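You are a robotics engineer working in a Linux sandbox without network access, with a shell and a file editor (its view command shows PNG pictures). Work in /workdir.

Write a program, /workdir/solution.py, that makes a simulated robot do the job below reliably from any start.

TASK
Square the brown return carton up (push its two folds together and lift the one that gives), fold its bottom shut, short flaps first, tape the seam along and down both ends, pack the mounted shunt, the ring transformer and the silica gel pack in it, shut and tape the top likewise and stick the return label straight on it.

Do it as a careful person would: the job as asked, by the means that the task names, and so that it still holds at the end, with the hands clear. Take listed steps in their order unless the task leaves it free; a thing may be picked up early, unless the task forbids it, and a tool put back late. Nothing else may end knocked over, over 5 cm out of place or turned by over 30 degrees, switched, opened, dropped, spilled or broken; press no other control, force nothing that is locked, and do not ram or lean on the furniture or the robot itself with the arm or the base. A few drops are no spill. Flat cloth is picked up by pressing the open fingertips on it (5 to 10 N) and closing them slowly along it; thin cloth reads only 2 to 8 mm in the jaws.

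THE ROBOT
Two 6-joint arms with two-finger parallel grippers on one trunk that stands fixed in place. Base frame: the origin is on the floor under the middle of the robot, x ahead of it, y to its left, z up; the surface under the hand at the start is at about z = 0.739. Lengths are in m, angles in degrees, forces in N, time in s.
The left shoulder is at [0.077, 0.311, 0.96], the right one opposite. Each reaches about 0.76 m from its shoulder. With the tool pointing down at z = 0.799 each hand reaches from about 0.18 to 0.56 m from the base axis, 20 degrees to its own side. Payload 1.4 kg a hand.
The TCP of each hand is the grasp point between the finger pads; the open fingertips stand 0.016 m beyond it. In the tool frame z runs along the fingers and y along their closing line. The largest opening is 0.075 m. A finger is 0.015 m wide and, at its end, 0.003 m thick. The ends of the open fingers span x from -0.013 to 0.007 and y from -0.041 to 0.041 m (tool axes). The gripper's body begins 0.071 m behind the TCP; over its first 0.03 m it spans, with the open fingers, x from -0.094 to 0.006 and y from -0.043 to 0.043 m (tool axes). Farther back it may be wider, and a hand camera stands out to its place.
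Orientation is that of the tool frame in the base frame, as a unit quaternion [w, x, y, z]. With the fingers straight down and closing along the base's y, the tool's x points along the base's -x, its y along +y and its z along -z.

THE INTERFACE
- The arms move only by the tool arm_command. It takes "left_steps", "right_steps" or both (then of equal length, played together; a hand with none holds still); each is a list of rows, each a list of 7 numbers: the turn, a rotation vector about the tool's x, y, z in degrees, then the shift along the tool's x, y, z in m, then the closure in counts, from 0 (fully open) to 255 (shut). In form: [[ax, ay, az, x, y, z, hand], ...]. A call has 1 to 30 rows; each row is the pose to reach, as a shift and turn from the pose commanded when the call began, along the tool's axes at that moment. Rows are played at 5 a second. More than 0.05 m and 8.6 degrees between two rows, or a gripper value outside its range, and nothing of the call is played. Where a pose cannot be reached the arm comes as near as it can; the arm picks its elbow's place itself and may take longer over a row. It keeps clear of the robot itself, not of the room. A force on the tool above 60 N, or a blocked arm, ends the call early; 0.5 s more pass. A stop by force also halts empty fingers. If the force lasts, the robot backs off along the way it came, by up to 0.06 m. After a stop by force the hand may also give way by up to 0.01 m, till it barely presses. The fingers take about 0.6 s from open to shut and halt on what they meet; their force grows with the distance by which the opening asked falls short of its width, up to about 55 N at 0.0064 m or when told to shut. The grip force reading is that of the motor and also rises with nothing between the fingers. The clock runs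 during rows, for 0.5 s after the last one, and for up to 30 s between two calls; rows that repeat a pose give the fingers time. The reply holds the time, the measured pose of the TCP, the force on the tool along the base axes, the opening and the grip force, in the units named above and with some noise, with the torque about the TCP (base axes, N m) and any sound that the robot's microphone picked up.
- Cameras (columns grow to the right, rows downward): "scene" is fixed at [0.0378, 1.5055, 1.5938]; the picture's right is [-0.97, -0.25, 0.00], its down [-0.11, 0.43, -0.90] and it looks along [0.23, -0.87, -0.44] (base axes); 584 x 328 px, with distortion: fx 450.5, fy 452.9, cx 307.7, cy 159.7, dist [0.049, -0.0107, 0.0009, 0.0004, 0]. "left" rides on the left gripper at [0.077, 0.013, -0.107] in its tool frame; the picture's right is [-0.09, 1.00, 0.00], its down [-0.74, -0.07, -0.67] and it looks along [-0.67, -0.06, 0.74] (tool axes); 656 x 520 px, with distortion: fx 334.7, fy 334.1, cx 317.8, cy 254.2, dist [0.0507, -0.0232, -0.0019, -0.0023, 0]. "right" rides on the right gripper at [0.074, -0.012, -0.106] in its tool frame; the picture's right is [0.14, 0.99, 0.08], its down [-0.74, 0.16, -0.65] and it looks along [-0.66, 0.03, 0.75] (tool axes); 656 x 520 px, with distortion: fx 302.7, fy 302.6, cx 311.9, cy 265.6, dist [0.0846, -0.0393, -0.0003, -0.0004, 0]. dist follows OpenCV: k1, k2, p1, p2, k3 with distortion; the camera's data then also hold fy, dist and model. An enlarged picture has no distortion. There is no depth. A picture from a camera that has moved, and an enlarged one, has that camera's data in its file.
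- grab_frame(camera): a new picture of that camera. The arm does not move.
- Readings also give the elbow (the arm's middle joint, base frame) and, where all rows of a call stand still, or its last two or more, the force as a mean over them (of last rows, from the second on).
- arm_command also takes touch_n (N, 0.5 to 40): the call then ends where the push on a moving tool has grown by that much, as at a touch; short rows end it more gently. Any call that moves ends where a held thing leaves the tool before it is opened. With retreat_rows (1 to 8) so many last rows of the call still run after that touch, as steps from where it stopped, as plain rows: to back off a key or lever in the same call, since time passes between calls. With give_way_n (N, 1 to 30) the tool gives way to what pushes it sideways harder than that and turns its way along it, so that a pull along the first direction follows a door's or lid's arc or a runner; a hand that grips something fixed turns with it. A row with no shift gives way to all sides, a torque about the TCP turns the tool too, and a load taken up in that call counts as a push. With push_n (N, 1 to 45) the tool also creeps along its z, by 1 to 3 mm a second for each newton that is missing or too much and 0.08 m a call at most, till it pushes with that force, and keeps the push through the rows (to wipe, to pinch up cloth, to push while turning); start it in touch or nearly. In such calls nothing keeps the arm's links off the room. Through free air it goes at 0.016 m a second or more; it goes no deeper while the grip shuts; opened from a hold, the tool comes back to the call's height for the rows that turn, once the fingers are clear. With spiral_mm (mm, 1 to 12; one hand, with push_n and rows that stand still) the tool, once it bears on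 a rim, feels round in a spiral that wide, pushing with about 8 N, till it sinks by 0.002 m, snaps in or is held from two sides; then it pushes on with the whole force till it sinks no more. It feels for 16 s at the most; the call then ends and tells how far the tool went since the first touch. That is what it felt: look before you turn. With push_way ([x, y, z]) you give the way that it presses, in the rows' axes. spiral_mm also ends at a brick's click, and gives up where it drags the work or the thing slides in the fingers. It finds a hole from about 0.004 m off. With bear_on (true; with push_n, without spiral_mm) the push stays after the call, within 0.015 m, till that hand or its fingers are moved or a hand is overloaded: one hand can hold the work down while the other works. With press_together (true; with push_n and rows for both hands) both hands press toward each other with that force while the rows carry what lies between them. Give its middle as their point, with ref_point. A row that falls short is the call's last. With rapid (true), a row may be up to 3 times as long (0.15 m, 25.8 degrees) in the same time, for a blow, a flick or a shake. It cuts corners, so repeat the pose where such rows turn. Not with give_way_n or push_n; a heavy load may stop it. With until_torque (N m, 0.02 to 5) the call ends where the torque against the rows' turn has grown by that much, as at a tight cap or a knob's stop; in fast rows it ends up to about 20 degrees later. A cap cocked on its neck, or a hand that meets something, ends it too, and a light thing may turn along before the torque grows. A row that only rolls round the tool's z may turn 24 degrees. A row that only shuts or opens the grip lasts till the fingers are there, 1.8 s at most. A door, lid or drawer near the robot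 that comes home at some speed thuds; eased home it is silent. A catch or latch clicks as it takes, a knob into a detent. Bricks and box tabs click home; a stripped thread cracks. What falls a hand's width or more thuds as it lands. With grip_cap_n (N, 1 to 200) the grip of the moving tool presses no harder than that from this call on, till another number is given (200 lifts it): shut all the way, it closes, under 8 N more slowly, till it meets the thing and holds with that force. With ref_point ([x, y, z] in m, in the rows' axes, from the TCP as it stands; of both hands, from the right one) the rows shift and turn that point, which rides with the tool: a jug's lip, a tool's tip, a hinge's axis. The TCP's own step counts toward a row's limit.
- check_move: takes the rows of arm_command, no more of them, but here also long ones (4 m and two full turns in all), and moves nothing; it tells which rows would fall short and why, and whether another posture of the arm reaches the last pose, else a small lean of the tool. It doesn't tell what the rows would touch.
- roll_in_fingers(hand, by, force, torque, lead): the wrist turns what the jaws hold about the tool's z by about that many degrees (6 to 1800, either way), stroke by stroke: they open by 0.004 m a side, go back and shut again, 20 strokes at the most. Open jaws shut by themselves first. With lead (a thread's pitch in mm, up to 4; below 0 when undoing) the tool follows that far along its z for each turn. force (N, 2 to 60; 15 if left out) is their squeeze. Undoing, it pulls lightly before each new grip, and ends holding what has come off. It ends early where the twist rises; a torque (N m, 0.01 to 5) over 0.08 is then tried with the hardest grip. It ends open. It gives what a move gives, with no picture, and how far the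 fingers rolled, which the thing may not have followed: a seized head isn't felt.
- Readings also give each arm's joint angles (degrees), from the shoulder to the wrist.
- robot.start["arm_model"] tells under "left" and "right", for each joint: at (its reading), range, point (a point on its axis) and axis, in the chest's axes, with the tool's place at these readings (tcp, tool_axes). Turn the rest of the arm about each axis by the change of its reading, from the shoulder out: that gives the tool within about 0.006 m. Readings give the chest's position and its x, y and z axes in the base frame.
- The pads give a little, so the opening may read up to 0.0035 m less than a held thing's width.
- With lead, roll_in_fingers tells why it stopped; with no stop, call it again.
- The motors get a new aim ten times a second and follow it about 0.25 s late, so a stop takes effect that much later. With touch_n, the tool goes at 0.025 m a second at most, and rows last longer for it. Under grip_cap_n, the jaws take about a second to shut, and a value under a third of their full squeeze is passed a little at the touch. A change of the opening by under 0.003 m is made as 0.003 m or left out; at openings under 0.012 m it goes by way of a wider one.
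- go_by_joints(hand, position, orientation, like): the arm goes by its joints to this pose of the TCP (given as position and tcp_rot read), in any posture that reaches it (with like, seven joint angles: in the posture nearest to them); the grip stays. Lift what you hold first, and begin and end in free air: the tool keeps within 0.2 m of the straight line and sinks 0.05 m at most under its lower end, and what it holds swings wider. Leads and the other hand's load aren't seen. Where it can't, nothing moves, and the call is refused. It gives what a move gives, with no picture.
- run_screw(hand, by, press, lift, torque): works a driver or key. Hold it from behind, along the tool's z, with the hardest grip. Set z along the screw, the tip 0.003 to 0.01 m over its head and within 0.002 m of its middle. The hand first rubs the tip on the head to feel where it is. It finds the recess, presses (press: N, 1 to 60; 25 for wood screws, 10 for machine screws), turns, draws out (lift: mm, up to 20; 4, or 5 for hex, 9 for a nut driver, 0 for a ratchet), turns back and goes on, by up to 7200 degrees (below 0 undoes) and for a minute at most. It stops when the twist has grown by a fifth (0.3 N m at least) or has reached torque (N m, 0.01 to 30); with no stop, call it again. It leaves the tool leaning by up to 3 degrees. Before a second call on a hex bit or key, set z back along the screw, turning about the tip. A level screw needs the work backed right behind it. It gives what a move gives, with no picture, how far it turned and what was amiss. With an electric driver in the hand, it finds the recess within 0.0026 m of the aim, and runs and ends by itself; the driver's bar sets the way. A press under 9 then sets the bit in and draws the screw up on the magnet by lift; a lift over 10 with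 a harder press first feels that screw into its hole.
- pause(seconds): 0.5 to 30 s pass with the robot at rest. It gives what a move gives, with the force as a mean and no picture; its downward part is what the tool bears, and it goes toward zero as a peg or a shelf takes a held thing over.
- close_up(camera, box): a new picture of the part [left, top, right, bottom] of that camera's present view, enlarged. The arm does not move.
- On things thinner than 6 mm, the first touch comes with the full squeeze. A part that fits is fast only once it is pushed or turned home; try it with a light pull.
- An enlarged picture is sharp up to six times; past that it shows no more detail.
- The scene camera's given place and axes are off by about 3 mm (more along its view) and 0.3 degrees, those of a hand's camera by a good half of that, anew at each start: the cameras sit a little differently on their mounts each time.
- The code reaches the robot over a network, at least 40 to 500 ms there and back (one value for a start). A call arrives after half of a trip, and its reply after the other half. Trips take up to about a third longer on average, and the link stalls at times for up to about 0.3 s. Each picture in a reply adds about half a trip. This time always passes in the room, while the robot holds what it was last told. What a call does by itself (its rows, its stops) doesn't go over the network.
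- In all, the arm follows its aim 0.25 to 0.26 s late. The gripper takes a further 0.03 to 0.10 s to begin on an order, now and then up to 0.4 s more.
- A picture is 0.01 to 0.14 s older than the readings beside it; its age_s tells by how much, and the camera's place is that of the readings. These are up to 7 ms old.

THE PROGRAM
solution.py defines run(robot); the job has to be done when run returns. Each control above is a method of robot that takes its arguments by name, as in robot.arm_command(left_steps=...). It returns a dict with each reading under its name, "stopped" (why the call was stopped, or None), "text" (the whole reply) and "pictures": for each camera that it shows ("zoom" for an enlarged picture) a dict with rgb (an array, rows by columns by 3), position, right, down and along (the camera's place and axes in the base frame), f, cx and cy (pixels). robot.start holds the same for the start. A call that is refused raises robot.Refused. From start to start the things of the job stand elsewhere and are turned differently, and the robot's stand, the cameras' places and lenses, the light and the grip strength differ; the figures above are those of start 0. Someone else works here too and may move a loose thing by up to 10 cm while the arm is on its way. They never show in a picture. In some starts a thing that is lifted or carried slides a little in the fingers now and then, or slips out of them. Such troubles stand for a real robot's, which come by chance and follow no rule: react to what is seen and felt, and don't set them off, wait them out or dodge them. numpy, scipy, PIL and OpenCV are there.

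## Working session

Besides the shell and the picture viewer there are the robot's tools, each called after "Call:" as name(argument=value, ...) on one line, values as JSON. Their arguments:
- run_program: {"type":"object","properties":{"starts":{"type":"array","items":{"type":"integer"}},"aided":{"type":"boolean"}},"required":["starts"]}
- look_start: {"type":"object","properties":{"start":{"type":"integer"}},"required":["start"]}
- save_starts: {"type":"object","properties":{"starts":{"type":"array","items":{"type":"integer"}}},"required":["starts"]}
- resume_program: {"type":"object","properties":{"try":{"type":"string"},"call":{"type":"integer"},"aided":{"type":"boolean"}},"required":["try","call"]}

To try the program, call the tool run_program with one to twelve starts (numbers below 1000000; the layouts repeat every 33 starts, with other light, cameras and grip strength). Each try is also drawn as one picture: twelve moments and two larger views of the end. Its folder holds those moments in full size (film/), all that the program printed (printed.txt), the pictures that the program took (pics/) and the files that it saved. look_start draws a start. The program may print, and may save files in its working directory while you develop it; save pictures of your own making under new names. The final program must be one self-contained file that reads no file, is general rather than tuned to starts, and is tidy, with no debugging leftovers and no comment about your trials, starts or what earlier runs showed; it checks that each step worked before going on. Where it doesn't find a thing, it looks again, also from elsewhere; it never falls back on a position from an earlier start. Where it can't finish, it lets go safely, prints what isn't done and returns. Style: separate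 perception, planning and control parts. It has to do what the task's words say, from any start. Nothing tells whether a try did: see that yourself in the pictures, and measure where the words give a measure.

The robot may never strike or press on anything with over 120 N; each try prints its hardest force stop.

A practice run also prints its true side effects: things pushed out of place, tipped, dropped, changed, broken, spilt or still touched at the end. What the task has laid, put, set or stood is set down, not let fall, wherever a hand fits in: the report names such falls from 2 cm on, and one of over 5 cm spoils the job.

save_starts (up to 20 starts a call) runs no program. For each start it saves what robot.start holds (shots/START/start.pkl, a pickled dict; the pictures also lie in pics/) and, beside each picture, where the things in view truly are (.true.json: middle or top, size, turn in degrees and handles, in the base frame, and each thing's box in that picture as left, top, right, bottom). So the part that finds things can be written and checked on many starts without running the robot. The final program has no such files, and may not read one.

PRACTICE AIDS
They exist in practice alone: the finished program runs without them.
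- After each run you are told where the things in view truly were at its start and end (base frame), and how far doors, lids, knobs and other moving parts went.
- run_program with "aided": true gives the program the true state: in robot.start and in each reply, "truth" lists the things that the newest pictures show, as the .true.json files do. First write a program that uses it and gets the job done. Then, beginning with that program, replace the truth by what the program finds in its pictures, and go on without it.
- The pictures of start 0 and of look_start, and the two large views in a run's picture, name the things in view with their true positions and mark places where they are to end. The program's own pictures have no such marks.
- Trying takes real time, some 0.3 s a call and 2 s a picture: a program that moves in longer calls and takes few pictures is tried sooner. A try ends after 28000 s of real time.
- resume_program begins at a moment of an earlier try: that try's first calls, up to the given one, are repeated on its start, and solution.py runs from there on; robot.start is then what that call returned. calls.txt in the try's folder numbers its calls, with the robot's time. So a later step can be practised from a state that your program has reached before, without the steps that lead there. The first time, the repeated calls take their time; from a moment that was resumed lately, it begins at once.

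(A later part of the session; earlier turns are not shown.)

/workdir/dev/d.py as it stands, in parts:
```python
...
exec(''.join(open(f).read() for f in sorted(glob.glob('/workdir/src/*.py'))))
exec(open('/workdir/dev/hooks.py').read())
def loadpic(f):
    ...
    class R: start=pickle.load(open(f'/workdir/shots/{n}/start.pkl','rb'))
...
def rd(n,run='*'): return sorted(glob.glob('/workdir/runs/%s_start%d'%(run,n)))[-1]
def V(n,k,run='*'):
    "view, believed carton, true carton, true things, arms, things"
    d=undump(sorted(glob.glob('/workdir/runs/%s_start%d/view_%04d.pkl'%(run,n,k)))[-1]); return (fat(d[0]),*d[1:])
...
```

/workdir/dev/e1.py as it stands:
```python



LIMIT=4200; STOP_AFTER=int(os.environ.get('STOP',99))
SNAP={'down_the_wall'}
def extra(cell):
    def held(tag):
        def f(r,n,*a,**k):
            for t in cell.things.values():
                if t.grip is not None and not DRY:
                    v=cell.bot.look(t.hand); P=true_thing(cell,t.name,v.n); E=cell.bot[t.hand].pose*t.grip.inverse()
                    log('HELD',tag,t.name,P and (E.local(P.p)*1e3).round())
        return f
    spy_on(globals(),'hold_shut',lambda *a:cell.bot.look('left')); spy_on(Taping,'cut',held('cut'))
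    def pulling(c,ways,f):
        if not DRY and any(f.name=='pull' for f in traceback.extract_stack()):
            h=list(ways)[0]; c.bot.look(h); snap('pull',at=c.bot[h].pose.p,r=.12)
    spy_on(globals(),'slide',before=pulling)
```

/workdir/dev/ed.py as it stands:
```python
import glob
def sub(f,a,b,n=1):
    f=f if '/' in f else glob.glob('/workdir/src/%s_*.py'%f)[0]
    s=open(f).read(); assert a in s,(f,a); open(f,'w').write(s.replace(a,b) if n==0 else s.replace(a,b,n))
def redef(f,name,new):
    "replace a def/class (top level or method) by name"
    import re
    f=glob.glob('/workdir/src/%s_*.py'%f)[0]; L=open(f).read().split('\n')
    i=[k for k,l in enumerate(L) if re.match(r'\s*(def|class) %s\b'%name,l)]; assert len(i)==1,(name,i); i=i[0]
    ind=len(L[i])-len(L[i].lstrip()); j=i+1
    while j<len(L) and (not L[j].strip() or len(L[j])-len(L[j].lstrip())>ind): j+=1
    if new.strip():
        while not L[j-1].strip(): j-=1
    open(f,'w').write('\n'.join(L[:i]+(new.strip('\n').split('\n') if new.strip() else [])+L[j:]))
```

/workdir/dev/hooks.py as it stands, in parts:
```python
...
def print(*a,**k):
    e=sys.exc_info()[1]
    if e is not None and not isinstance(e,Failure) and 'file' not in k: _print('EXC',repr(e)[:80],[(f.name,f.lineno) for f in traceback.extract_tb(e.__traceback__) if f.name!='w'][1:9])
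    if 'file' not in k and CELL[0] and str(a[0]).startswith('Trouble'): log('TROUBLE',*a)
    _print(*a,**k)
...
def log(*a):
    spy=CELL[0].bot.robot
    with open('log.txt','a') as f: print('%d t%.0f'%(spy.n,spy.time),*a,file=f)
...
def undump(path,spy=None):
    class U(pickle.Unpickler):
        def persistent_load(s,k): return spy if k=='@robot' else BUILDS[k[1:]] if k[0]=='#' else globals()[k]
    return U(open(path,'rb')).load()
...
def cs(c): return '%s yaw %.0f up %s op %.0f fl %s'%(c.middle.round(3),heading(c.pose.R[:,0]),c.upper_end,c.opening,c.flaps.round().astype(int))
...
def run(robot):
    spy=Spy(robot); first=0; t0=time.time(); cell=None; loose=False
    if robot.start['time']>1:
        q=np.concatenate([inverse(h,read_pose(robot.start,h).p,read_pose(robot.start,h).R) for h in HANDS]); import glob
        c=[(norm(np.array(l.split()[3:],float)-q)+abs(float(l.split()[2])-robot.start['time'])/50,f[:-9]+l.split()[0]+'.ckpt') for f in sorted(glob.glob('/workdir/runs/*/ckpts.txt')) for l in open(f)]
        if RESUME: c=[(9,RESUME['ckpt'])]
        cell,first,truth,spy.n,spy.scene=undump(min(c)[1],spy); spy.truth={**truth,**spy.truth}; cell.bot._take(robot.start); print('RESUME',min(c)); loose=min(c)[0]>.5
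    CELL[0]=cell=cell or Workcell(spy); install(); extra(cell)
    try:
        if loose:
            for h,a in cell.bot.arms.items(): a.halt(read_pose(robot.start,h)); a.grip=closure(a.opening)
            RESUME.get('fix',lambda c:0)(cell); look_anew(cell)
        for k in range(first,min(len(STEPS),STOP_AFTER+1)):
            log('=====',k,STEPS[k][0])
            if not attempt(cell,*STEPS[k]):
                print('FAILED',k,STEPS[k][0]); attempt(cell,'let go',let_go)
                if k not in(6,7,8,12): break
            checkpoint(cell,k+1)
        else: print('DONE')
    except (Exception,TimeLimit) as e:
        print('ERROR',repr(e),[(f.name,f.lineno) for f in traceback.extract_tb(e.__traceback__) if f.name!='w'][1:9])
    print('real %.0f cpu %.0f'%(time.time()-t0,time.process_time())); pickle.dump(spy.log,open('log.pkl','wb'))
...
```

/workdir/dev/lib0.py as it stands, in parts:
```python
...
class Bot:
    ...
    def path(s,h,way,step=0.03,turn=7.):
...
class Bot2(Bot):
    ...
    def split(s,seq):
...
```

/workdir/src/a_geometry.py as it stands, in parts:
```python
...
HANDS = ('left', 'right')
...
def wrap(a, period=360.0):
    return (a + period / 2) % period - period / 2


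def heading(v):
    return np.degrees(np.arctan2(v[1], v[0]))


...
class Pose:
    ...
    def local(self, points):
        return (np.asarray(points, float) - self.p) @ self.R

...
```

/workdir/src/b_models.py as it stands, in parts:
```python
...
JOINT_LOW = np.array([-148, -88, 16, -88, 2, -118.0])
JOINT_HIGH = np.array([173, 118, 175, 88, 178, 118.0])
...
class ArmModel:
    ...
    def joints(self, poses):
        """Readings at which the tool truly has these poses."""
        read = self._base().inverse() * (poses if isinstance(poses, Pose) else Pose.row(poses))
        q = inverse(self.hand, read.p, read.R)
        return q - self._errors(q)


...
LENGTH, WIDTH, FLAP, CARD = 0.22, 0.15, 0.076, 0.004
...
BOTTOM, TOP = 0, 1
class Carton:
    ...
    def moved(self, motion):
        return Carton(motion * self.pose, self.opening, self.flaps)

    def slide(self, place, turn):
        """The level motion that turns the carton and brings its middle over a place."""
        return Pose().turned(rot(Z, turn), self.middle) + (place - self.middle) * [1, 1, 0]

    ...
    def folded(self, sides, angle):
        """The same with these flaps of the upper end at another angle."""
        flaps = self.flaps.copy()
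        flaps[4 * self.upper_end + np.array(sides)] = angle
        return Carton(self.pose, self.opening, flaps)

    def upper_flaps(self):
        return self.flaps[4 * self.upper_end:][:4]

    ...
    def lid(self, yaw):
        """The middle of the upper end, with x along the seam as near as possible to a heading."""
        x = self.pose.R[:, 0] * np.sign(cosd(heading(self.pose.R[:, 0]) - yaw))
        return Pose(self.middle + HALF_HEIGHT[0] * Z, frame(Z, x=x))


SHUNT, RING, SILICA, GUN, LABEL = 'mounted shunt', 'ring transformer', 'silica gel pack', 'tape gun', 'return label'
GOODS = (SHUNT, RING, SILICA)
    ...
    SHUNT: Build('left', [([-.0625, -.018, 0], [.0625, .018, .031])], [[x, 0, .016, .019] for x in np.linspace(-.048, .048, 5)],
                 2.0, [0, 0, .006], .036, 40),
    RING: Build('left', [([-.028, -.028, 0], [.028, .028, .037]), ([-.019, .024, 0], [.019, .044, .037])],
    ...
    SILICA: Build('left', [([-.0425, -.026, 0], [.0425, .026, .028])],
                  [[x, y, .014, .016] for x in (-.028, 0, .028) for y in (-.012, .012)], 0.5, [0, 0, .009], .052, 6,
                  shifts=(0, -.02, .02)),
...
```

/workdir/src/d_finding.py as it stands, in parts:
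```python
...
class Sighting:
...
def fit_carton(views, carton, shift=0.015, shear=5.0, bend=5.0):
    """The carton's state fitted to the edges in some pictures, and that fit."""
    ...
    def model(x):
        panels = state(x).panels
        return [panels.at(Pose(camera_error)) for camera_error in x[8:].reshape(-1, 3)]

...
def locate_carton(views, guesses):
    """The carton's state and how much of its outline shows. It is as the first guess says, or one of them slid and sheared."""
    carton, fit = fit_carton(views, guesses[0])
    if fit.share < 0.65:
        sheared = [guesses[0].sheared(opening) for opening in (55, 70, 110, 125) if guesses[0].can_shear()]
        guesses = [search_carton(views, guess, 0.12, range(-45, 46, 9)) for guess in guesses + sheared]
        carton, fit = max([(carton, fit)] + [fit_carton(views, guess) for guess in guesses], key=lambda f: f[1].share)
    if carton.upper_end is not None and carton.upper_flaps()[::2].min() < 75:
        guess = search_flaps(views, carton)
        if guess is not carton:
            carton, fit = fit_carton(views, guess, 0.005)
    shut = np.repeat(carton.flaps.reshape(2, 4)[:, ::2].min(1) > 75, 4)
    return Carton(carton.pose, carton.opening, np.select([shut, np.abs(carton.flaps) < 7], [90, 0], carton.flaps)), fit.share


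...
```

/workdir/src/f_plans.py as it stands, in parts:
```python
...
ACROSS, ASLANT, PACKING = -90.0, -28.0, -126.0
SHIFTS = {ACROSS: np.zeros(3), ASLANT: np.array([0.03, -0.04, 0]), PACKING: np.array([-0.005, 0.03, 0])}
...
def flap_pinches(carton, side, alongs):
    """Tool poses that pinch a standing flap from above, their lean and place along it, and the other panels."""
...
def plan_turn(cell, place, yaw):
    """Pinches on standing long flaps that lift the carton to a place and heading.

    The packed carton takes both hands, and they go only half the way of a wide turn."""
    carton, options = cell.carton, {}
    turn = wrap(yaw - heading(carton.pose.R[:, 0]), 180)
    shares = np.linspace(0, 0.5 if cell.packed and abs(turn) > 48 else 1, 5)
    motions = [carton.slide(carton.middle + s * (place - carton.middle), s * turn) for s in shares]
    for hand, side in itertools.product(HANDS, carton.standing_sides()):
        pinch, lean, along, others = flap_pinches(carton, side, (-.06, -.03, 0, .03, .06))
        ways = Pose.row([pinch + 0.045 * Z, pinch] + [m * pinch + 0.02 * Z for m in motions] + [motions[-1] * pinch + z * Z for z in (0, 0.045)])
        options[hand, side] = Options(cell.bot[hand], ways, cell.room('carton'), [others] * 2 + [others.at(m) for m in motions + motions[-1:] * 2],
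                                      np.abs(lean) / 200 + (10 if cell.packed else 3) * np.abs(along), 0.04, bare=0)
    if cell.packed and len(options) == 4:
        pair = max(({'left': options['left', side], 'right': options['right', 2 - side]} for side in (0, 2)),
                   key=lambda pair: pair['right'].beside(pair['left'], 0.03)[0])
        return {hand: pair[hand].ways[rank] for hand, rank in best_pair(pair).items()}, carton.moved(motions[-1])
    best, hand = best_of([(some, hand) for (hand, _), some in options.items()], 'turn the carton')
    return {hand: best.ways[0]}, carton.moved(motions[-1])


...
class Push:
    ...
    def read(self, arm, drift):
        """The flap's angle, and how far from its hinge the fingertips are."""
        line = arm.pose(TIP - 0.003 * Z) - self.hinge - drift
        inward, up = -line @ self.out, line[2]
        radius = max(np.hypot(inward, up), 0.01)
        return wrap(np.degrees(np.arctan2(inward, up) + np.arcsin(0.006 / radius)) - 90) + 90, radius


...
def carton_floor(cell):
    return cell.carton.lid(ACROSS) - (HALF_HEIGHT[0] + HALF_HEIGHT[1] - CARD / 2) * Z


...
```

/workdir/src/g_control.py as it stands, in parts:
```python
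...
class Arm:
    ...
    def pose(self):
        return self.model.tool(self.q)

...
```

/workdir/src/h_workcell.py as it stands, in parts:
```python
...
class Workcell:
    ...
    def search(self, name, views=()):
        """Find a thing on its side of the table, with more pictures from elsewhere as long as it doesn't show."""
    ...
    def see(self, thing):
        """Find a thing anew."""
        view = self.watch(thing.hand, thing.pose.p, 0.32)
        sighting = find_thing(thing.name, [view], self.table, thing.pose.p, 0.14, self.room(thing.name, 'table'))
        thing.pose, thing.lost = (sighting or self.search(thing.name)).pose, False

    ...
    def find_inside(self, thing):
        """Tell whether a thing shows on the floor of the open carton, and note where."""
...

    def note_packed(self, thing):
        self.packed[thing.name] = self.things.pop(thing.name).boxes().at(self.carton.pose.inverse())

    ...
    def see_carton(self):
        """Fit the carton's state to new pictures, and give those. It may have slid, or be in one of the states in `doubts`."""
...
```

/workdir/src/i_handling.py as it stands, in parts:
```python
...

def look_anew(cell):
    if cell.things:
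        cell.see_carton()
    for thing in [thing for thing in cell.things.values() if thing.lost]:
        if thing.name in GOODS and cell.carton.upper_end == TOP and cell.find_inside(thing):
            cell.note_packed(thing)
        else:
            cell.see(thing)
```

```bash
cd /workdir && cat > /tmp/e2.py <<'EOF'
import sys; sys.path.insert(0,'/workdir/dev')
from ed import *
sub('d',"""        carton, fit = max([(carton, fit)] + [fit_carton(views, guess) for guess in guesses], key=lambda f: f[1].share)
""","""        other = max((fit_carton(views, guess) for guess in guesses), key=lambda f: f[1].share)
        if other[1].share > fit.share + 0.05 * (fit.share > 0.45):
            carton, fit = other
""")
sub('b',"2.0, [0, 0, .006], .036, 40)","2.0, [0, 0, .003], .036, 40)")
sub('b',"0.5, [0, 0, .009], .052, 6,","0.5, [0, 0, .006], .052, 12,")
redef('i','look_anew','''def look_anew(cell):
    """Find the carton and what has been lost. Goods that turn out to lie in the carton stay there."""
    if cell.things:
        cell.see_carton()
    for thing in [thing for thing in cell.things.values() if thing.lost]:
        packing = thing.name in GOODS and cell.carton.upper_end == TOP
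        if not (packing and (cell.find_inside(thing) or cell.within_walls(thing))):
            cell.see(thing)
        if packing and cell.within_walls(thing):
            cell.note_packed(thing)
''')
sub('h','''    def note_packed(self, thing):''','''    def within_walls(self, thing):
        return np.all(np.abs(carton_floor(self).local(thing.pose.p)[:2]) < [LENGTH / 2, WIDTH / 2])

    def note_packed(self, thing):''')
EOF
python3 /tmp/e2.py; cat > /tmp/t.py <<'EOF'
import sys; sys.path.insert(0,'/workdir/dev')
exec(open('/workdir/dev/d.py').read())
cell=undump(rd(146,'071')+'/9.ckpt')[0]; c0=cell.carton
bp=best_pair
def best_pair(o,*a):
    r=bp(o,*a); print(*[o[h].margins[r[h]].round()[[0,2]].astype(int) for h in HANDS],'g%.0f'%(1e3*o['right'].gap),end=' | '); return r
for yaw in(-140,-134,-129,-122):
  for dx,dy in((0,0),(.015,-.015),(-.015,-.015),(.02,.02)):
    cell.carton=c=c0.moved(c0.slide(cell.spot+SHIFTS[PACKING]+[dx,dy,0],wrap(yaw-heading(c0.pose.R[:,0]),180)))
    print(yaw,dx,dy,end=': ')
    for s in(1,.5): plan_turn(cell,c.middle+s*(cell.spot-c.middle),yaw+s*(ACROSS-yaw))
    print()
EOF
time python3 /tmp/t.py
```

```text
-140 0 0: [-2 37] [42 15] g29 | [-2 37] [42 15] g29 | 
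-140 0.015 -0.015: [-4 44] [43 15] g5 | [-4 44] [43 15] g5 | 
-140 -0.015 -0.015: [-1 37] [37 15] g28 | [-1 37] [37 15] g28 | 
-140 0.02 0.02: [-2 44] [49 15] g5 | [-2 44] [49 15] g5 | 
-134 0 0: [-2 44] [27  6] g5 | [-1 37] [45 15] g25 | 
-134 0.015 -0.015: [-6 44] [27  6] g5 | [-4 44] [36  6] g14 | 
-134 -0.015 -0.015: [-1 44] [27  6] g5 | [ 0 37] [40 15] g24 | 
-134 0.02 0.02: [-4 44] [27  6] g5 | [-2 37] [50 15] g27 | 
-129 0 0: [-1 44] [27  6] g5 | [ 2 30] [42 20] g37 | 
-129 0.015 -0.015: [-5 44] [27  6] g5 | [ 0 37] [47 15] g27 | 
-129 -0.015 -0.015: [2 9] [34 15] g6 | [ 5 33] [39 20] g35 | 
-129 0.02 0.02: [-3 44] [27  6] g5 | [-2 37] [48 15] g24 | 
-122 0 0: [ 0 22] [28 20] g22 | [ 6 13] [42 36] g31 | 
-122 0.015 -0.015: [3 9] [34 15] g6 | [ 4 13] [40 36] g30 | 
-122 -0.015 -0.015: [ 2 22] [28 20] g22 | [ 9 13] [47 33] g38 | 
-122 0.02 0.02: [2 9] [34 15] g5 | [ 5 35] [40 20] g34 | 
real	0m6.809s
user	0m5.386s
sys	0m0.594s
```

```bash
cd /workdir && cat > /tmp/t.py <<'EOF'
import sys; sys.path.insert(0,'/workdir/dev')
exec(open('/workdir/dev/d.py').read())
bp=best_pair
def best_pair(o,*a):
    r=bp(o,*a); print(*[o[h].margins[r[h]].round()[[0,2]].astype(int) for h in HANDS],'g%.0f'%(1e3*o['right'].gap),end=' | '); return r
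print(JOINT_LOW,JOINT_HIGH)
for n,k,yaw in((146,9,ACROSS),(149,9,ACROSS),(149,10,ASLANT)):
  cell=undump(rd(n,'071')+'/%d.ckpt'%k)[0]; c0=cell.carton; print(cs(c0))
  for c in(c0,c0.folded([0,2],0)):
    cell.carton=c
    w,_=plan_turn(cell,cell.spot+SHIFTS[yaw],yaw); print()
    for h in HANDS: print(h,cell.bot[h].model.joints(w[h])[[0,1,-1]].round().tolist(),c.lid(0).local(w[h][1].p)*1e3, (w[h][1].R[:,2]@c.lid(0).R).round(2))
EOF
time python3 /tmp/t.py
```

```text
[-148.  -88.   16.  -88.    2. -118.] [173. 118. 175.  88. 178. 118.]
[0.436 0.02  0.795] yaw -129 up 1 op 87 fl [90 90 90 90  0  0  7  0]
[-4 44] [27  6] g5 | 
left [[39.0, 39.0, 59.0, 92.0, 82.0, -91.0], [39.0, 38.0, 70.0, 81.0, 82.0, -91.0], [45.0, 46.0, 47.0, 88.0, 80.0, -45.0]] [-3.73  69.66  55.529] [-0.17  0.13 -0.98]
right [[24.0, 9.0, 120.0, -7.0, 67.0, -16.0], [24.0, 14.0, 126.0, -18.0, 67.0, -16.0], [17.0, 38.0, 73.0, 43.0, 35.0, -62.0]] [-56.27  -76.907  56.   ] [ 0.87 -0.   -0.5 ]
[ 7 42] [28 20] g28 | 
left [[35.0, 29.0, 74.0, 81.0, 72.0, -95.0], [35.0, 30.0, 83.0, 71.0, 72.0, -95.0], [45.0, 28.0, 75.0, 64.0, 78.0, -44.0]] [-3.73  76.907 56.   ] [-0.34  0.   -0.94]
right [[26.0, 14.0, 114.0, -6.0, 69.0, -15.0], [26.0, 19.0, 119.0, -16.0, 69.0, -15.0], [20.0, 39.0, 72.0, 38.0, 36.0, -57.0]] [-26.27  -76.907  56.   ] [ 0.87 -0.   -0.5 ]
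[0.426 0.029 0.802] yaw 55 up 1 op 88 fl [90 90 90 90  0  0  0  0]
[10 44] [24 19] g39 | 
left [[40.0, 23.0, 81.0, 78.0, 79.0, -83.0], [40.0, 24.0, 90.0, 68.0, 79.0, -83.0], [48.0, 34.0, 64.0, 77.0, 83.0, -40.0]] [-2.    76.973 56.   ] [-0.17 -0.   -0.98]
right [[24.0, 15.0, 111.0, 5.0, 61.0, -17.0], [24.0, 20.0, 116.0, -5.0, 61.0, -17.0], [17.0, 40.0, 68.0, 50.0, 32.0, -57.0]] [-28.    -76.973  56.   ] [ 0.87  0.   -0.5 ]
[10 44] [24 19] g39 | 
left [[40.0, 23.0, 81.0, 78.0, 79.0, -83.0], [40.0, 24.0, 90.0, 68.0, 79.0, -83.0], [48.0, 34.0, 64.0, 77.0, 83.0, -40.0]] [-2.    76.973 56.   ] [-0.17 -0.   -0.98]
right [[24.0, 15.0, 111.0, 5.0, 61.0, -17.0], [24.0, 20.0, 116.0, -5.0, 61.0, -17.0], [17.0, 40.0, 68.0, 50.0, 32.0, -57.0]] [-28.    -76.973  56.   ] [ 0.87  0.   -0.5 ]
[0.43  0.001 0.802] yaw 90 up 1 op 87 fl [90 90 90 90  0 95  0 91]
[28 30] [ 3 44] g29 | 
left [[22.0, 38.0, 71.0, 40.0, 36.0, -50.0], [22.0, 40.0, 78.0, 31.0, 36.0, -50.0], [25.0, 22.0, 101.0, 4.0, 60.0, -17.0]] [  3.973 -76.895  56.   ] [-0.87 -0.   -0.5 ]
right [[42.0, 27.0, 75.0, 70.0, 73.0, -45.0], [42.0, 28.0, 85.0, 61.0, 73.0, -45.0], [33.0, 29.0, 71.0, 85.0, 67.0, -88.0]] [-3.973 76.895 56.   ] [ 0.34  0.   -0.94]
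[28 30] [ 3 44] g29 | 
left [[22.0, 38.0, 71.0, 40.0, 36.0, -50.0], [22.0, 40.0, 78.0, 31.0, 36.0, -50.0], [25.0, 22.0, 101.0, 4.0, 60.0, -17.0]] [  3.973 -76.895  56.   ] [-0.87 -0.   -0.5 ]
right [[42.0, 27.0, 75.0, 70.0, 73.0, -45.0], [42.0, 28.0, 85.0, 61.0, 73.0, -45.0], [33.0, 29.0, 71.0, 85.0, 67.0, -88.0]] [-3.973 76.895 56.   ] [ 0.34  0.   -0.94]
real	0m2.576s
user	0m2.006s
sys	0m0.295s
```

```bash
cd /workdir && cat > /tmp/e2.py <<'EOF'
import sys; sys.path.insert(0,'/workdir/dev')
from ed import *
sub('f',"""        pinch, lean, along, others = flap_pinches(carton, side, (-.06, -.03, 0, .03, .06))
""","""        spread = carton.folded([side], 0.5 * carton.upper_flaps()[side] - 6) if cell.packed else carton
        pinch, lean, along, others = flap_pinches(spread, side, (-.06, -.03, 0, .03, .06))
""")
sub('f',"The packed carton takes both hands, and they go only half the way of a wide turn.","The packed carton takes both hands. They spread its flaps a little, and go only half the way of a wide turn.")
EOF
python3 /tmp/e2.py; python3 /tmp/t.py | grep "|"; grep -n "slide\b\|slide_with" src/*.py dev/hooks.py dev/e1.py | grep -v "carton.slide\|\.slide(" | cut -c1-160; grep -H "slid \|>pull" runs/071_*/log.txt runs/068_*/log.txt | cut -c6-150 | tr -s ' '
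```

```text
[11 43] [17 35] g35 | 
[17 44] [17 35] g43 | 
[19 44] [22 22] g51 | 
[19 44] [22 22] g51 | 
[25 30] [13 44] g35 | 
[25 30] [13 44] g35 | 
src/b_models.py:179:    def slide(self, place, turn):
src/f_plans.py:189:    """Two fingertips take the flat or shut carton between them by opposite sides and slide it. Gives their steps."""
src/i_handling.py:71:def slide(cell, ways, force):
src/i_handling.py:92:def slide_with(cell, hand, way, opening, force):
src/i_handling.py:97:    return slide(cell, {hand: way}, force)
src/i_handling.py:102:    thing.pose = thing.pose + 0.8 * slide_with(cell, thing.hand, *plan_pull(cell, thing, force), force)
src/j_carton.py:25:    """Make room, and slide the flat carton to where both hands can square it."""
src/j_carton.py:36:    raise Failure('the flat carton does not slide into place')
dev/hooks.py:127:    spy_on(Control,'go',went); spy_on(G,'slide',lambda r,n,c,w,f:log(' slid',r*1e3,[(x[-2].p-x[1].p)*1e3 for x in w.values()]))
dev/e1.py:18:    spy_on(globals(),'slide',before=pulling)
071_start132/log.txt:91 t255 slid [-47.738 94.493 0. ] [array([ 45.874, 151.276, 0. ]), array([-143.081, 34.961, 0. ])]
071_start139/log.txt:92 t225 slid [63.017 30.818 0. ] [array([103.442, 42.469, 0. ]), array([19.607, 21.097, 0. ])]
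071_start139/log.txt:807 t1780 slid [-1.566 84.585 0. ] [array([ 0. , 82.565, 0. ])]
071_start142/log.txt:90 t213 slid [ 29.813 -21.794 0. ] [array([ 14.663, -25.254, 0. ]), array([ 44.344, -21.883, 0. ])]
071_start142/log.txt:631 t1397 >pull silica gel pack
071_start142/log.txt:640 t1416 slid [-73.484 66.409 -3. ] [array([-74.677, 66.508, -3. ])]
071_start144/log.txt:89 t238 slid [33.436 -2.187 0. ] [array([ 83.603, -15.518, 0. ]), array([-15.553, 11.315, 0. ])]
071_start144/log.txt:452 t1102 >pull mounted shunt
071_start144/log.txt:504 t1223 >pull mounted shunt
071_start144/log.txt:519 t1259 slid [-63.401 47.077 -3. ] [array([-78.799, 61.569, -3. ])]
071_start144/log.txt:1029 t2499 slid [-0.858 95.151 0. ] [array([ 0. , 96.369, 0. ])]
071_start145/log.txt:108 t256 slid [ 9.053 -38.508 0. ] [array([ -8.985, -29.654, 0. ]), array([ 27.482, -46.023, 0. ])]
071_start145/log.txt:840 t1874 slid [-1.869 60.132 0. ] [array([ 0. , 59.966, 0. ])]
071_start146/log.txt:109 t272 slid [26.672 -2.338 0. ] [array([149.554, 49.267, 0. ]), array([-100.291, -47.996, 0. ])]
071_start146/log.txt:123 t301 slid [-4.078 43.955 0. ] [array([51.892, 63.289, 0. ]), array([-56.547, 28.269, 0. ])]
071_start147/log.txt:89 t232 slid [ 64.692 -28.597 0. ] [array([ 52.46 , -23.473, 0. ]), array([ 70.422, -30.68 , 0. ])]
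071_start147/log.txt:104 t262 slid [ 67.131 -20.35 0. ] [array([ 52.175, -22.099, 0. ]), array([ 72.55 , -17.381, 0. ])]
071_start147/log.txt:121 t299 slid [ 53.555 -22.735 0. ] [array([ 50.408, -21.121, 0. ]), array([ 70.143, -16.57 , 0. ])]
071_start147/log.txt:138 t338 slid [ 77.109 -17.658 0. ] [array([ 49.575, -19.481, 0. ]), array([ 72.255, -14.434, 0. ])]
071_start147/log.txt:156 t379 slid [ 67.543 -20.075 0. ] [array([ 47.728, -19.99 , 0. ]), array([ 70.19 , -14.867, 0. ])]
071_start147/log.txt:177 t419 slid [ 60.814 -21.014 0. ] [array([ 46.891, -21.578, 0. ]), array([ 69.288, -16.663, 0. ])]
071_start147/log.txt:194 t453 slid [ 62.906 -20.762 0. ] [array([ 45.694, -19.494, 0. ]), array([ 69.004, -14.343, 0. ])]
071_start147/log.txt:211 t488 slid [ 68.532 -22.721 0. ] [array([ 46.314, -18.962, 0. ]), array([ 69.207, -13.887, 0. ])]
071_start147/log.txt:228 t525 slid [ 71.549 -23.936 0. ] [array([ 44.479, -18.403, 0. ]), array([ 67.421, -13.289, 0. ])]
071_start147/log.txt:242 t558 slid [ 50.881 -19.949 0. ] [array([ 42.86 , -16.906, 0. ]), array([ 61.821, -24.626, 0. ])]
071_start147/log.txt:262 t598 slid [ 46.436 -18.241 0. ] [array([ 41.302, -17.36 , 0. ]), array([ 60.697, -25.277, 0. ])]
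071_start147/log.txt:279 t631 slid [ 58.343 -24.669 0. ] [array([ 39.08 , -16.511, 0. ]), array([ 58.611, -24.49 , 0. ])]
071_start147/log.txt:296 t664 slid [ 61.04 -17.178 0. ] [array([ 39.069, -15.695, 0. ]), array([ 60.509, -10.872, 0. ])]
071_start147/log.txt:313 t699 slid [ 66.297 -15.545 0. ] [array([ 37.704, -12.922, 0. ]), array([60.927, -7.787, 0. ])]
071_start147/log.txt:330 t733 slid [ 76.902 -18.96 0. ] [array([ 37.747, -13.247, 0. ]), array([60.719, -8.157, 0. ])]
071_start147/log.txt:353 t778 slid [13.033 -1.562 0. ] [array([15.989, -0.018, 0. ]), array([18.043, -0.756, 0. ])]
071_start147/log.txt:370 t810 slid [13.896 -2.204 0. ] [array([16.691, -2.142, 0. ]), array([15.338, -1.658, 0. ])]
071_start147/log.txt:418 t920 >pull silica gel pack
071_start147/log.txt:434 t950 slid [-78.297 44.339 -3. ] [array([-88.734, 46.112, -3. ])]
071_start147/log.txt:451 t990 slid [ 8.671 -53.031 0. ] [array([-23.898, -52.918, 0. ]), array([ 40.052, -66.363, 0. ])]
071_start147/log.txt:480 t1050 slid [ 11.544 -51.654 0. ] [array([ -8.181, -51.416, 0. ]), array([ 29.135, -57.384, 0. ])]
071_start147/log.txt:497 t1082 slid [ 11.137 -38.119 0. ] [array([ -1.069, -50.537, 0. ]), array([ 24.103, -53.961, 0. ])]
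071_start147/log.txt:513 t1115 slid [ 12.716 -45.168 0. ] [array([ -0.349, -48.459, 0. ]), array([ 23.791, -51.782, 0. ])]
071_start147/log.txt:531 t1155 slid [ 9.641 -36.184 0. ] [array([ 0.109, -45.837, 0. ]), array([ 22.853, -48.631, 0. ])]
071_start147/log.txt:553 t1198 slid [ 12.553 -40.103 0. ] [array([ 3.047, -48.473, 0. ]), array([ 22.539, -50.976, 0. ])]
071_start147/log.txt:567 t1231 slid [ 11.233 -41.781 0. ] [array([ 1.226, -45.904, 0. ]), array([ 20.39 , -48.275, 0. ])]
071_start147/log.txt:582 t1261 slid [ 10.019 -36.127 0. ] [array([ 5.094, -41.18 , 0. ]), array([ 18.102, -42.651, 0. ])]
071_start147/log.txt:599 t1295 slid [ 11.026 -37.07 0. ] [array([ 5.299, -41.423, 0. ]), array([ 17.827, -42.807, 0. ])]
071_start147/log.txt:614 t1328 slid [ 11.776 -36.313 0. ] [array([ 6.537, -37.893, 0. ]), array([ 17.703, -39.128, 0. ])]
071_start147/log.txt:633 t1368 slid [ 12.423 -36.47 0. ] [array([ 6.118, -40.041, 0. ]), array([ 16.69 , -41.122, 0. ])]
071_start147/log.txt:647 t1401 slid [ 10.889 -31.563 0. ] [array([ 7.135, -37.153, 0. ]), array([ 16.164, -38.102, 0. ])]
071_start147/log.txt:662 t1431 slid [ 8.707 -30.23 0. ] [array([ 6.243, -35.071, 0. ]), array([ 13.3 , -35.786, 0. ])]
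071_start147/log.txt:679 t1463 slid [ 7.74 -27.317 0. ] [array([ 5.894, -34.716, 0. ]), array([ 14.355, -35.596, 0. ])]
071_start147/log.txt:696 t1495 slid [ 8.11 -27.419 0. ] [array([ 5.074, -31.632, 0. ]), array([ 14.858, -32.659, 0. ])]
071_start147/log.txt:715 t1531 slid [ 9.168 -28.16 0. ] [array([ 5.919, -31.535, 0. ]), array([ 14.183, -32.398, 0. ])]
071_start147/log.txt:729 t1561 slid [ 7.58 -26.142 0. ] [array([ 5.135, -29.77 , 0. ]), array([ 12.644, -30.531, 0. ])]
071_start147/log.txt:743 t1590 slid [ 8.013 -24.926 0. ] [array([ 6.04 , -29.647, 0. ]), array([ 12.704, -30.311, 0. ])]
071_start147/log.txt:760 t1624 slid [ 6.28 -21.116 0. ] [array([ 6.424, -28.352, 0. ]), array([ 11.984, -28.939, 0. ])]
071_start147/log.txt:776 t1655 slid [ 6.74 -23.374 0. ] [array([ 4.821, -27.946, 0. ]), array([ 11.699, -28.69 , 0. ])]
071_start151/log.txt:89 t235 slid [57.787 13.675 0. ] [array([68.375, 15.181, 0. ]), array([46.09 , 12.464, 0. ])]
071_start151/log.txt:807 t1918 slid [-2.057 75.075 0. ] [array([ 0. , 79.22, 0. ])]
071_start152/log.txt:104 t249 slid [-16.842 10.798 0. ] [array([96.472, 55.305, 0. ]), array([-123.186, -32.693, 0. ])]
071_start152/log.txt:121 t281 slid [-18.242 4.948 0. ] [array([98.962, 35.735, 0. ]), array([-136.789, -23.735, 0. ])]
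071_start152/log.txt:138 t317 slid [-13.874 4.07 0. ] [array([97.723, 33.023, 0. ]), array([-137.205, -22.737, 0. ])]
071_start152/log.txt:155 t350 slid [-16.136 4.134 0. ] [array([95.055, 25.955, 0. ]), array([-143.186, -17.106, 0. ])]
071_start152/log.txt:172 t383 slid [-24.656 4.613 0. ] [array([92.58 , 21.207, 0. ]), array([-146.932, -14.114, 0. ])]
071_start152/log.txt:194 t426 slid [-34.989 0.277 0. ] [array([89.781, 15.752, 0. ]), array([-151.135, -11.239, 0. ])]
071_start152/log.txt:211 t457 slid [-29.071 2.227 0. ] [array([89.946, 10.349, 0. ]), array([-152.842, -2.664, 0. ])]
071_start152/log.txt:228 t490 slid [-32.905 5.73 0. ] [array([86.317, 5.778, 0. ]), array([-156.107, 5.521, 0. ])]
071_start152/log.txt:245 t522 slid [-36.458 5.4 0. ] [array([79.838, -6.53 , 0. ]), array([-162.291, 15.585, 0. ])]
071_start152/log.txt:262 t555 slid [-40.417 7.52 0. ] [array([74.158, -7.67 , 0. ]), array([-167.098, 18.918, 0. ])]
071_start152/log.txt:284 t593 slid [-47.379 13.256 0. ] [array([ 69.654, -11.07 , 0. ]), array([-170.785, 23.842, 0. ])]
071_start152/log.txt:299 t624 slid [-113.718 69.232 0. ] [array([-10.113, 113.867, 0. ]), array([-211.505, 23.243, 0. ])]
071_start152/log.txt:316 t657 slid [-98.234 58.42 0. ] [array([-13.113, 85.673, 0. ]), array([-174.746, 28.704, 0. ])]
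071_start152/log.txt:333 t689 slid [-73.695 47.552 0. ] [array([-8.335, 60.742, 0. ]), array([-131.791, 29.341, 0. ])]
071_start152/log.txt:347 t716 slid [-57.024 30.707 0. ] [array([-9.483, 42.006, 0. ]), array([-105.736, 23.988, 0. ])]
071_start152/log.txt:368 t749 slid [-26.148 15.978 0. ] [array([-6.345, 20.816, 0. ]), array([-49.621, 17.168, 0. ])]
071_start152/log.txt:1065 t2268 slid [ 1.76 79.876 0. ] [array([ 0. , 83.944, 0. ])]
071_start152/log.txt:1082 t2302 slid [ 2.241 78.569 0. ] [array([ 0. , 84.769, 0. ])]
071_start152/log.txt:1095 t2329 slid [ 1.552 77.422 0. ] [array([ 0. , 83.68, 0. ])]
068_start67/log.txt:72 t215 slid [-1.736 28.146 0. ] [array([-47.854, 21.336, 0. ]), array([41.948, 39.333, 0. ])]
068_start67/log.txt:175 t437 slid [-32.882 -11.81 0. ] [array([-59.728, -6.478, 0. ]), array([-13.913, -23.374, 0. ])]
068_start67/log.txt:227 t552 slid [-33.338 1.253 0. ] [array([-50.741, 5.234, 0. ]), array([-21.204, -4.562, 0. ])]
068_start69/log.txt:92 t235 slid [ -19.806 -205.425 0. ] [array([ -25.781, -208.871, 0. ]), array([ -19.043, -208.356, 0. ])]
068_start69/log.txt:482 t1145 >pull silica gel pack
068_start69/log.txt:491 t1165 slid [-93.031 19.449 -3. ] [array([-98.145, 19.174, -3. ])]
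068_start69/log.txt:817 t1908 slid [ -2.152 119.16 0. ] [array([ 0. , 121.36, 0. ])]
068_start70/log.txt:102 t245 slid [7.011 6.841 0. ] [array([29.065, 9.842, 0. ]), array([-4.652, 4.877, 0. ])]
068_start70/log.txt:536 t1206 >pull silica gel pack
068_start70/log.txt:549 t1232 slid [-92.522 27.308 -3. ] [array([-95.373, 30.065, -3. ])]
068_start71/log.txt:70 t176 slid [ 9.483 10.217 0. ] [array([46.043, 20.788, 0. ]), array([-28.798, 2.43 , 0. ])]
068_start71/log.txt:552 t1213 >pull silica gel pack
068_start71/log.txt:562 t1236 slid [-80.048 51.625 -3. ] [array([-81.637, 57.753, -3. ])]
068_start71/log.txt:564 t1240 >pull silica gel pack
068_start71/log.txt:572 t1259 slid [-68.91 64.878 -3. ] [array([-72.609, 68.76 , -3. ])]
068_start71/log.txt:574 t1263 >pull silica gel pack
068_start71/log.txt:582 t1279 slid [-71.223 61.51 -3. ] [array([-75.268, 65.838, -3. ])]
068_start71/log.txt:613 t1339 >pull silica gel pack
068_start71/log.txt:626 t1364 slid [-91.137 28.356 -3. ] [array([-95.444, 29.84 , -3. ])]
068_start71/log.txt:628 t1367 >pull silica gel pack
068_start71/log.txt:636 t1382 slid [-90.755 29.468 -3. ] [array([-95.128, 30.832, -3. ])]
068_start71/log.txt:1062 t2272 slid [-5.695 46.124 0. ] [array([ 0. , 47.641, 0. ])]
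068_start72/log.txt:75 t204 slid [-20.814 10.074 0. ] [array([-59.738, 3.841, 0. ]), array([ 8.812, 20.152, 0. ])]
068_start72/log.txt:123 t305 slid [-33.753 20.745 0. ] [array([-55.585, 16.765, 0. ]), array([-21.925, 26.871, 0. ])]
068_start74/log.txt:113 t309 slid [ 132.438 -107.313 0. ] [array([ 136.168, -110.837, 0. ]), array([ 129.18 , -107.005, 0. ])]
068_start74/log.txt:268 t673 slid [-26.807 4.319 0. ] [array([-33.884, 4.174, 0. ]), array([-32.226, 4.163, 0. ])]
068_start74/log.txt:1188 t2844 slid [ -6.349 119.1 0. ] [array([ 0. , 116.4, 0. ])]
068_start74/log.txt:1206 t2881 slid [ 0.582 117.069 0. ] [array([ 0. , 120.204, 0. ])]
068_start75/log.txt:87 t207 slid [-13.275 23.439 0. ] [array([14.14 , 26.165, 0. ]), array([-51.049, 23.977, 0. ])]
068_start77/log.txt:82 t224 slid [-20.21 -71.491 0. ] [array([-99.1 , -2.172, 0. ]), array([ 62.181, -151.449, 0. ])]
068_start77/log.txt:477 t1206 >pull silica gel pack
068_start77/log.txt:487 t1227 slid [-91.757 28.392 -3. ] [array([-95.622, 29.266, -3. ])]
068_start77/log.txt:835 t2028 slid [-2.414 38.867 0. ] [array([ 0. , 44.722, 0. ])]
068_start87/log.txt:75 t195 slid [ -2.71 -16.281 0. ] [array([-58.609, -4.183, 0. ]), array([ 62.978, -34.76 , 0. ])]
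068_start90/log.txt:90 t264 slid [ 49.929 -47.335 0. ] [array([ 55.134, -44.639, 0. ]), array([ 50.826, -45.058, 0. ])]
068_start90/log.txt:102 t293 slid [ 43.414 -42.704 0. ] [array([ 41.644, -44.119, 0. ]), array([ 49.323, -43.57 , 0. ])]
068_start90/log.txt:114 t324 slid [ 36.117 -33.732 0. ] [array([ 38.08 , -35.166, 0. ]), array([ 41.895, -37.39 , 0. ])]
068_start90/log.txt:125 t352 slid [ 29.724 -27.069 0. ] [array([ 32.004, -29.315, 0. ]), array([ 35.199, -31.172, 0. ])]
068_start90/log.txt:138 t385 slid [ 23.742 -25.321 0. ] [array([ 22.499, -25.665, 0. ]), array([ 28.573, -25.18 , 0. ])]
068_start90/log.txt:155 t425 slid [ 20.594 -22.198 0. ] [array([ 23.426, -22.422, 0. ]), array([ 24.451, -22.334, 0. ])]
068_start90/log.txt:169 t466 slid [ 19.894 -17.93 0. ] [array([ 22.445, -20.031, 0. ]), array([ 23.335, -19.951, 0. ])]
068_start90/log.txt:182 t496 slid [ 17.001 -16.549 0. ] [array([ 20.846, -18.539, 0. ]), array([ 18.33 , -18.792, 0. ])]
068_start90/log.txt:1013 t2607 slid [ -2.013 121.357 0. ] [array([ 0. , 118.84, 0. ])]
068_start90/log.txt:1035 t2659 slid [ -1.202 121.913 0. ] [array([ 0. , 117.917, 0. ])]
068_start90/log.txt:1056 t2706 slid [ -0.942 120.369 0. ] [array([ 0. , 117.594, 0. ])]
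068_start90/log.txt:1080 t2762 slid [ -4.264 119.885 0. ] [array([ 0. , 116.511, 0. ])]
068_start90/log.txt:1103 t2813 slid [ -1.952 118.549 0. ] [array([ 0. , 118.305, 0. ])]
068_start92/log.txt:86 t233 slid [ 6.887 -44.164 0. ] [array([ 7.63 , -49.468, 0. ]), array([ 5.392, -48.895, 0. ])]
068_start92/log.txt:875 t2095 slid [-1.304 37.286 0. ] [array([ 0. , 43.438, 0. ])]
068_start94/log.txt:100 t268 slid [ -5.896 -115.894 0. ] [array([ 0.888, -116.932, 0. ]), array([ -14.727, -118.812, 0. ])]
068_start94/log.txt:145 t362 >pull mounted shunt
068_start94/log.txt:155 t386 slid [-53.617 80.995 -3. ] [array([-55.185, 83.395, -3. ])]
068_start94/log.txt:177 t443 slid [-37.317 -1.088 0. ] [array([-28.321, -0.169, 0. ]), array([-54.569, -1.339, 0. ])]
068_start94/log.txt:963 t2259 slid [ -4.398 115.745 0. ] [array([ 0. , 119.917, 0. ])]
```

```bash
cd /workdir && cat > /tmp/t.py <<'EOF'
import glob,re
for f in sorted(glob.glob('/workdir/runs/06[8]_*/log.txt')+glob.glob('/workdir/runs/07[13]_*/log.txt')):
    last={}; pend=None
    for l in open(f):
        m=re.search(r'FIND (\w+ \w+( pack)?) \[.*?\] \[ *([-.\d]+) +([-.\d]+) *\] (-?\d+)',l)
        if m:
            p=(float(m[3]),float(m[4]),int(m[5]))
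            if pend==m[1]: print(f.split('/')[3],pend,last[pend],p,'r %.3f -> %.3f'%tuple(((q[0]-.06)**2+(q[1]-.3)**2)**.5 for q in(last[pend],p))); pend=None
            last[m[1]]=p
        m=re.search(r'>pull (.*)',l)
        if m: pend=m[1].strip()
EOF
python3 /tmp/t.py; ls runs/068_start71/snap*pull* runs/071_start147/snap*pull*
```

```text
068_start69 silica gel pack (0.549, 0.468, 88) (0.46, 0.483, 86) r 0.517 -> 0.440
068_start70 silica gel pack (0.723, 0.213, 60) (0.654, 0.23, 60) r 0.669 -> 0.598
068_start71 silica gel pack (0.752, 0.111, -138) (0.683, 0.151, -142) r 0.717 -> 0.641
068_start71 silica gel pack (0.683, 0.151, -142) (0.636, 0.186, -140) r 0.641 -> 0.587
068_start71 silica gel pack (0.636, 0.186, -140) (0.573, 0.237, -140) r 0.587 -> 0.517
068_start71 silica gel pack (0.646, 0.327, -85) (0.655, 0.321, -92) r 0.587 -> 0.595
068_start71 silica gel pack (0.655, 0.321, -92) (0.571, 0.342, -95) r 0.595 -> 0.513
068_start77 silica gel pack (0.644, 0.33, -96) (0.556, 0.353, 83) r 0.585 -> 0.499
068_start94 mounted shunt (0.708, 0.226, 54) (0.651, 0.308, -125) r 0.652 -> 0.591
071_start142 silica gel pack (0.616, 0.185, -146) (0.549, 0.251, 32) r 0.568 -> 0.491
071_start144 mounted shunt (0.476, -0.02, 58) (0.481, -0.029, 54) r 0.525 -> 0.534
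071_start144 mounted shunt (0.481, -0.029, 54) (0.351, -0.019, 91) r 0.534 -> 0.432
071_start147 silica gel pack (0.559, 0.235, -172) (0.607, 0.332, -23) r 0.503 -> 0.548
073_start90 mounted shunt (0.402, 0.331, 6) (0.389, 0.472, 7) r 0.343 -> 0.371
runs/068_start71/snap_0560_pull.jpg
runs/068_start71/snap_0570_pull.jpg
runs/068_start71/snap_0580_pull.jpg
runs/068_start71/snap_0624_pull.jpg
runs/068_start71/snap_0634_pull.jpg
runs/071_start147/snap_0428_pull.jpg
```

```bash
cd /workdir && awk '$1>=414 && $1<=440' runs/071_start147/log.txt | cut -c1-150; awk '$1>=128 && $1<=150' runs/073_start90/log.txt | grep -v FIT | cut -c1-150; ls runs/071_start147 | grep "view_04[123]" | tr '\n' ' '; cat dev/v.py
```

```text
416 t917 GLANCE ring transformer [416] None
418 t920 FIND ring transformer [418] [0.443 0.407] 166 m 0.82 v 1.00 s 0.99 ERR [-2.  3.] 5.8
418 t920 >pull silica gel pack
418 t920 PLAN reach the silica gel pack [32. -4. 22.] []
428 t936 SNAP pull [0.47  0.145 0.736] yaw -109 up None op 2 fl [ 1  0 -1 -1  1  1 -1 -1]
434 t950  slid [-78.297  44.339  -3.   ] [array([-88.734,  46.112,  -3.   ])]
436 t953 FIND silica gel pack [436] [0.607 0.332] -23 m 1.00 v 1.00 s 0.97 ERR [5. 6.] 0.2
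436 t953 >drag_flat
436 t953 PAIR plan_drag [18. 58. inf] [21. 96. inf] gap 48
439 t964 FIT [439] 0.96/108 ERR [1 3 3] r [-0.  -0.1  0.4] op 2.2 fl [ 0  0  1  0 -1 -1  4  2]
132 t363 CARTON [0.449 0.254 0.746] yaw -84 up None op 2 fl [0 0 0 0 0 0 0 0]
132 t363 FLATPLACE [0.442 0.329] -84 [0.45 0.18] -85
132 t363 >pull mounted shunt
132 t363 PLAN reach the mounted shunt [12.  6. 32.] []
140 t385  slid [-62.834 -84.171  -3.   ] [array([-57.058, -82.124,  -3.   ])]
142 t389 FIND mounted shunt [142] None
142 t389 FIND mounted shunt [] None
144 t394 FIND mounted shunt [144] [0.389 0.472] 7 m 0.88 v 1.00 s 1.06 ERR [-2.  6.] 0.3
144 t394 PARK mounted shunt [0.408 0.568] -39
144 t394 >pick mounted shunt
147 t404 GLANCE mounted shunt [147] [0.387 0.47 ] 6 m 0.88 v 0.85 s 1.09 ERR [-4.  4.] -0.8
149 t410 STOP stopped in row 3 (left hand): the held thing left the tool; the commanded pose is now the measured one
149 t410 GRIP left 0.0209
149 t410 FAIL pick the mounted shunt is not in the hand
149 t410 TROUBLE Trouble while trying to square the carton up: the mounted shunt is not in the hand.
149 t410 >let_go
view_0411.pkl view_0413.pkl view_0416.pkl view_0418.pkl view_0427.pkl view_0436.pkl view_0439.pkl # v.py start cols scale calls...  (views of the newest run; prefix s = snap)
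exec(open('/workdir/dev/d.py').read())
ims=[]; n=int(sys.argv[1])
for a in sys.argv[4:]:
    if ':' in a: n,a=a.split(':'); n=int(n)
    if a[0]=='s':
        for f in sorted(glob.glob(rd(n)+'/snap_*%s*.jpg'%a[1:])): im=np.array(Image.open(f)); ims.append(tag(cv2.resize(im,(656,int(656*im.shape[0]/im.shape[1]))),f.split('snap_')[1][:-4]))
    else:
        v,c,*_=V(n,int(a.rstrip('c'))); im=v.rgb.copy()
        if a[-1]=='c': draw(im,v,c.panels)
        h,w=im.shape[:2]; an=np.degrees(np.arctan2(v.pose.R[2,0],-v.pose.R[2,1])); ims.append(tag(cv2.warpAffine(im,cv2.getRotationMatrix2D((w/2,h/2),180*(abs(an)>90),1),(w,h)),'%d:%s'%(n,a)))
mont(ims,int(sys.argv[2]),float(sys.argv[3]))
```

```bash
cd /workdir && python3 dev/v.py 147 3 0.6 411 427 436 71:623 628 90:144; cat > /tmp/t.py <<'EOF'
exec(open('/workdir/dev/d.py').read())
for n,run,ks,name in((147,'071',(411,413,416,418,427,436),SILICA),(71,'068',(613,623,628),SILICA),(90,'073',(130,132,137,138,139,142,144),SHUNT)):
    for k in ks:
        try: d=V(n,k,run); P=d[3][name]; print(n,k,P.p,round(heading(P.R[:,0])),d[5][name].pose.p)
        except Exception as e: pass
EOF
python3 /tmp/t.py
```

```text
147 411 [0.602 0.326 0.744] 157 [0.559 0.235 0.73 ]
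147 413 [0.602 0.326 0.744] 157 [0.559 0.235 0.73 ]
147 416 [0.602 0.326 0.744] 157 [0.559 0.235 0.73 ]
147 418 [0.602 0.326 0.744] 157 [0.559 0.235 0.73 ]
147 427 [0.602 0.326 0.744] 157 [0.559 0.235 0.73 ]
147 436 [0.602 0.326 0.744] 157 [0.497 0.27  0.727]
71 613 [0.639 0.322 0.755] 96 [0.599 0.198 0.742]
71 623 [0.652 0.317 0.755] 87 [0.646 0.327 0.742]
71 628 [0.652 0.317 0.755] 87 [0.573 0.35  0.739]
90 130 [0.391 0.466 0.754] 7 [0.402 0.331 0.739]
90 132 [0.391 0.466 0.754] 7 [0.402 0.331 0.739]
90 142 [0.391 0.466 0.754] 7 [0.352 0.264 0.737]
90 144 [0.391 0.466 0.754] 7 [0.352 0.264 0.737]
```

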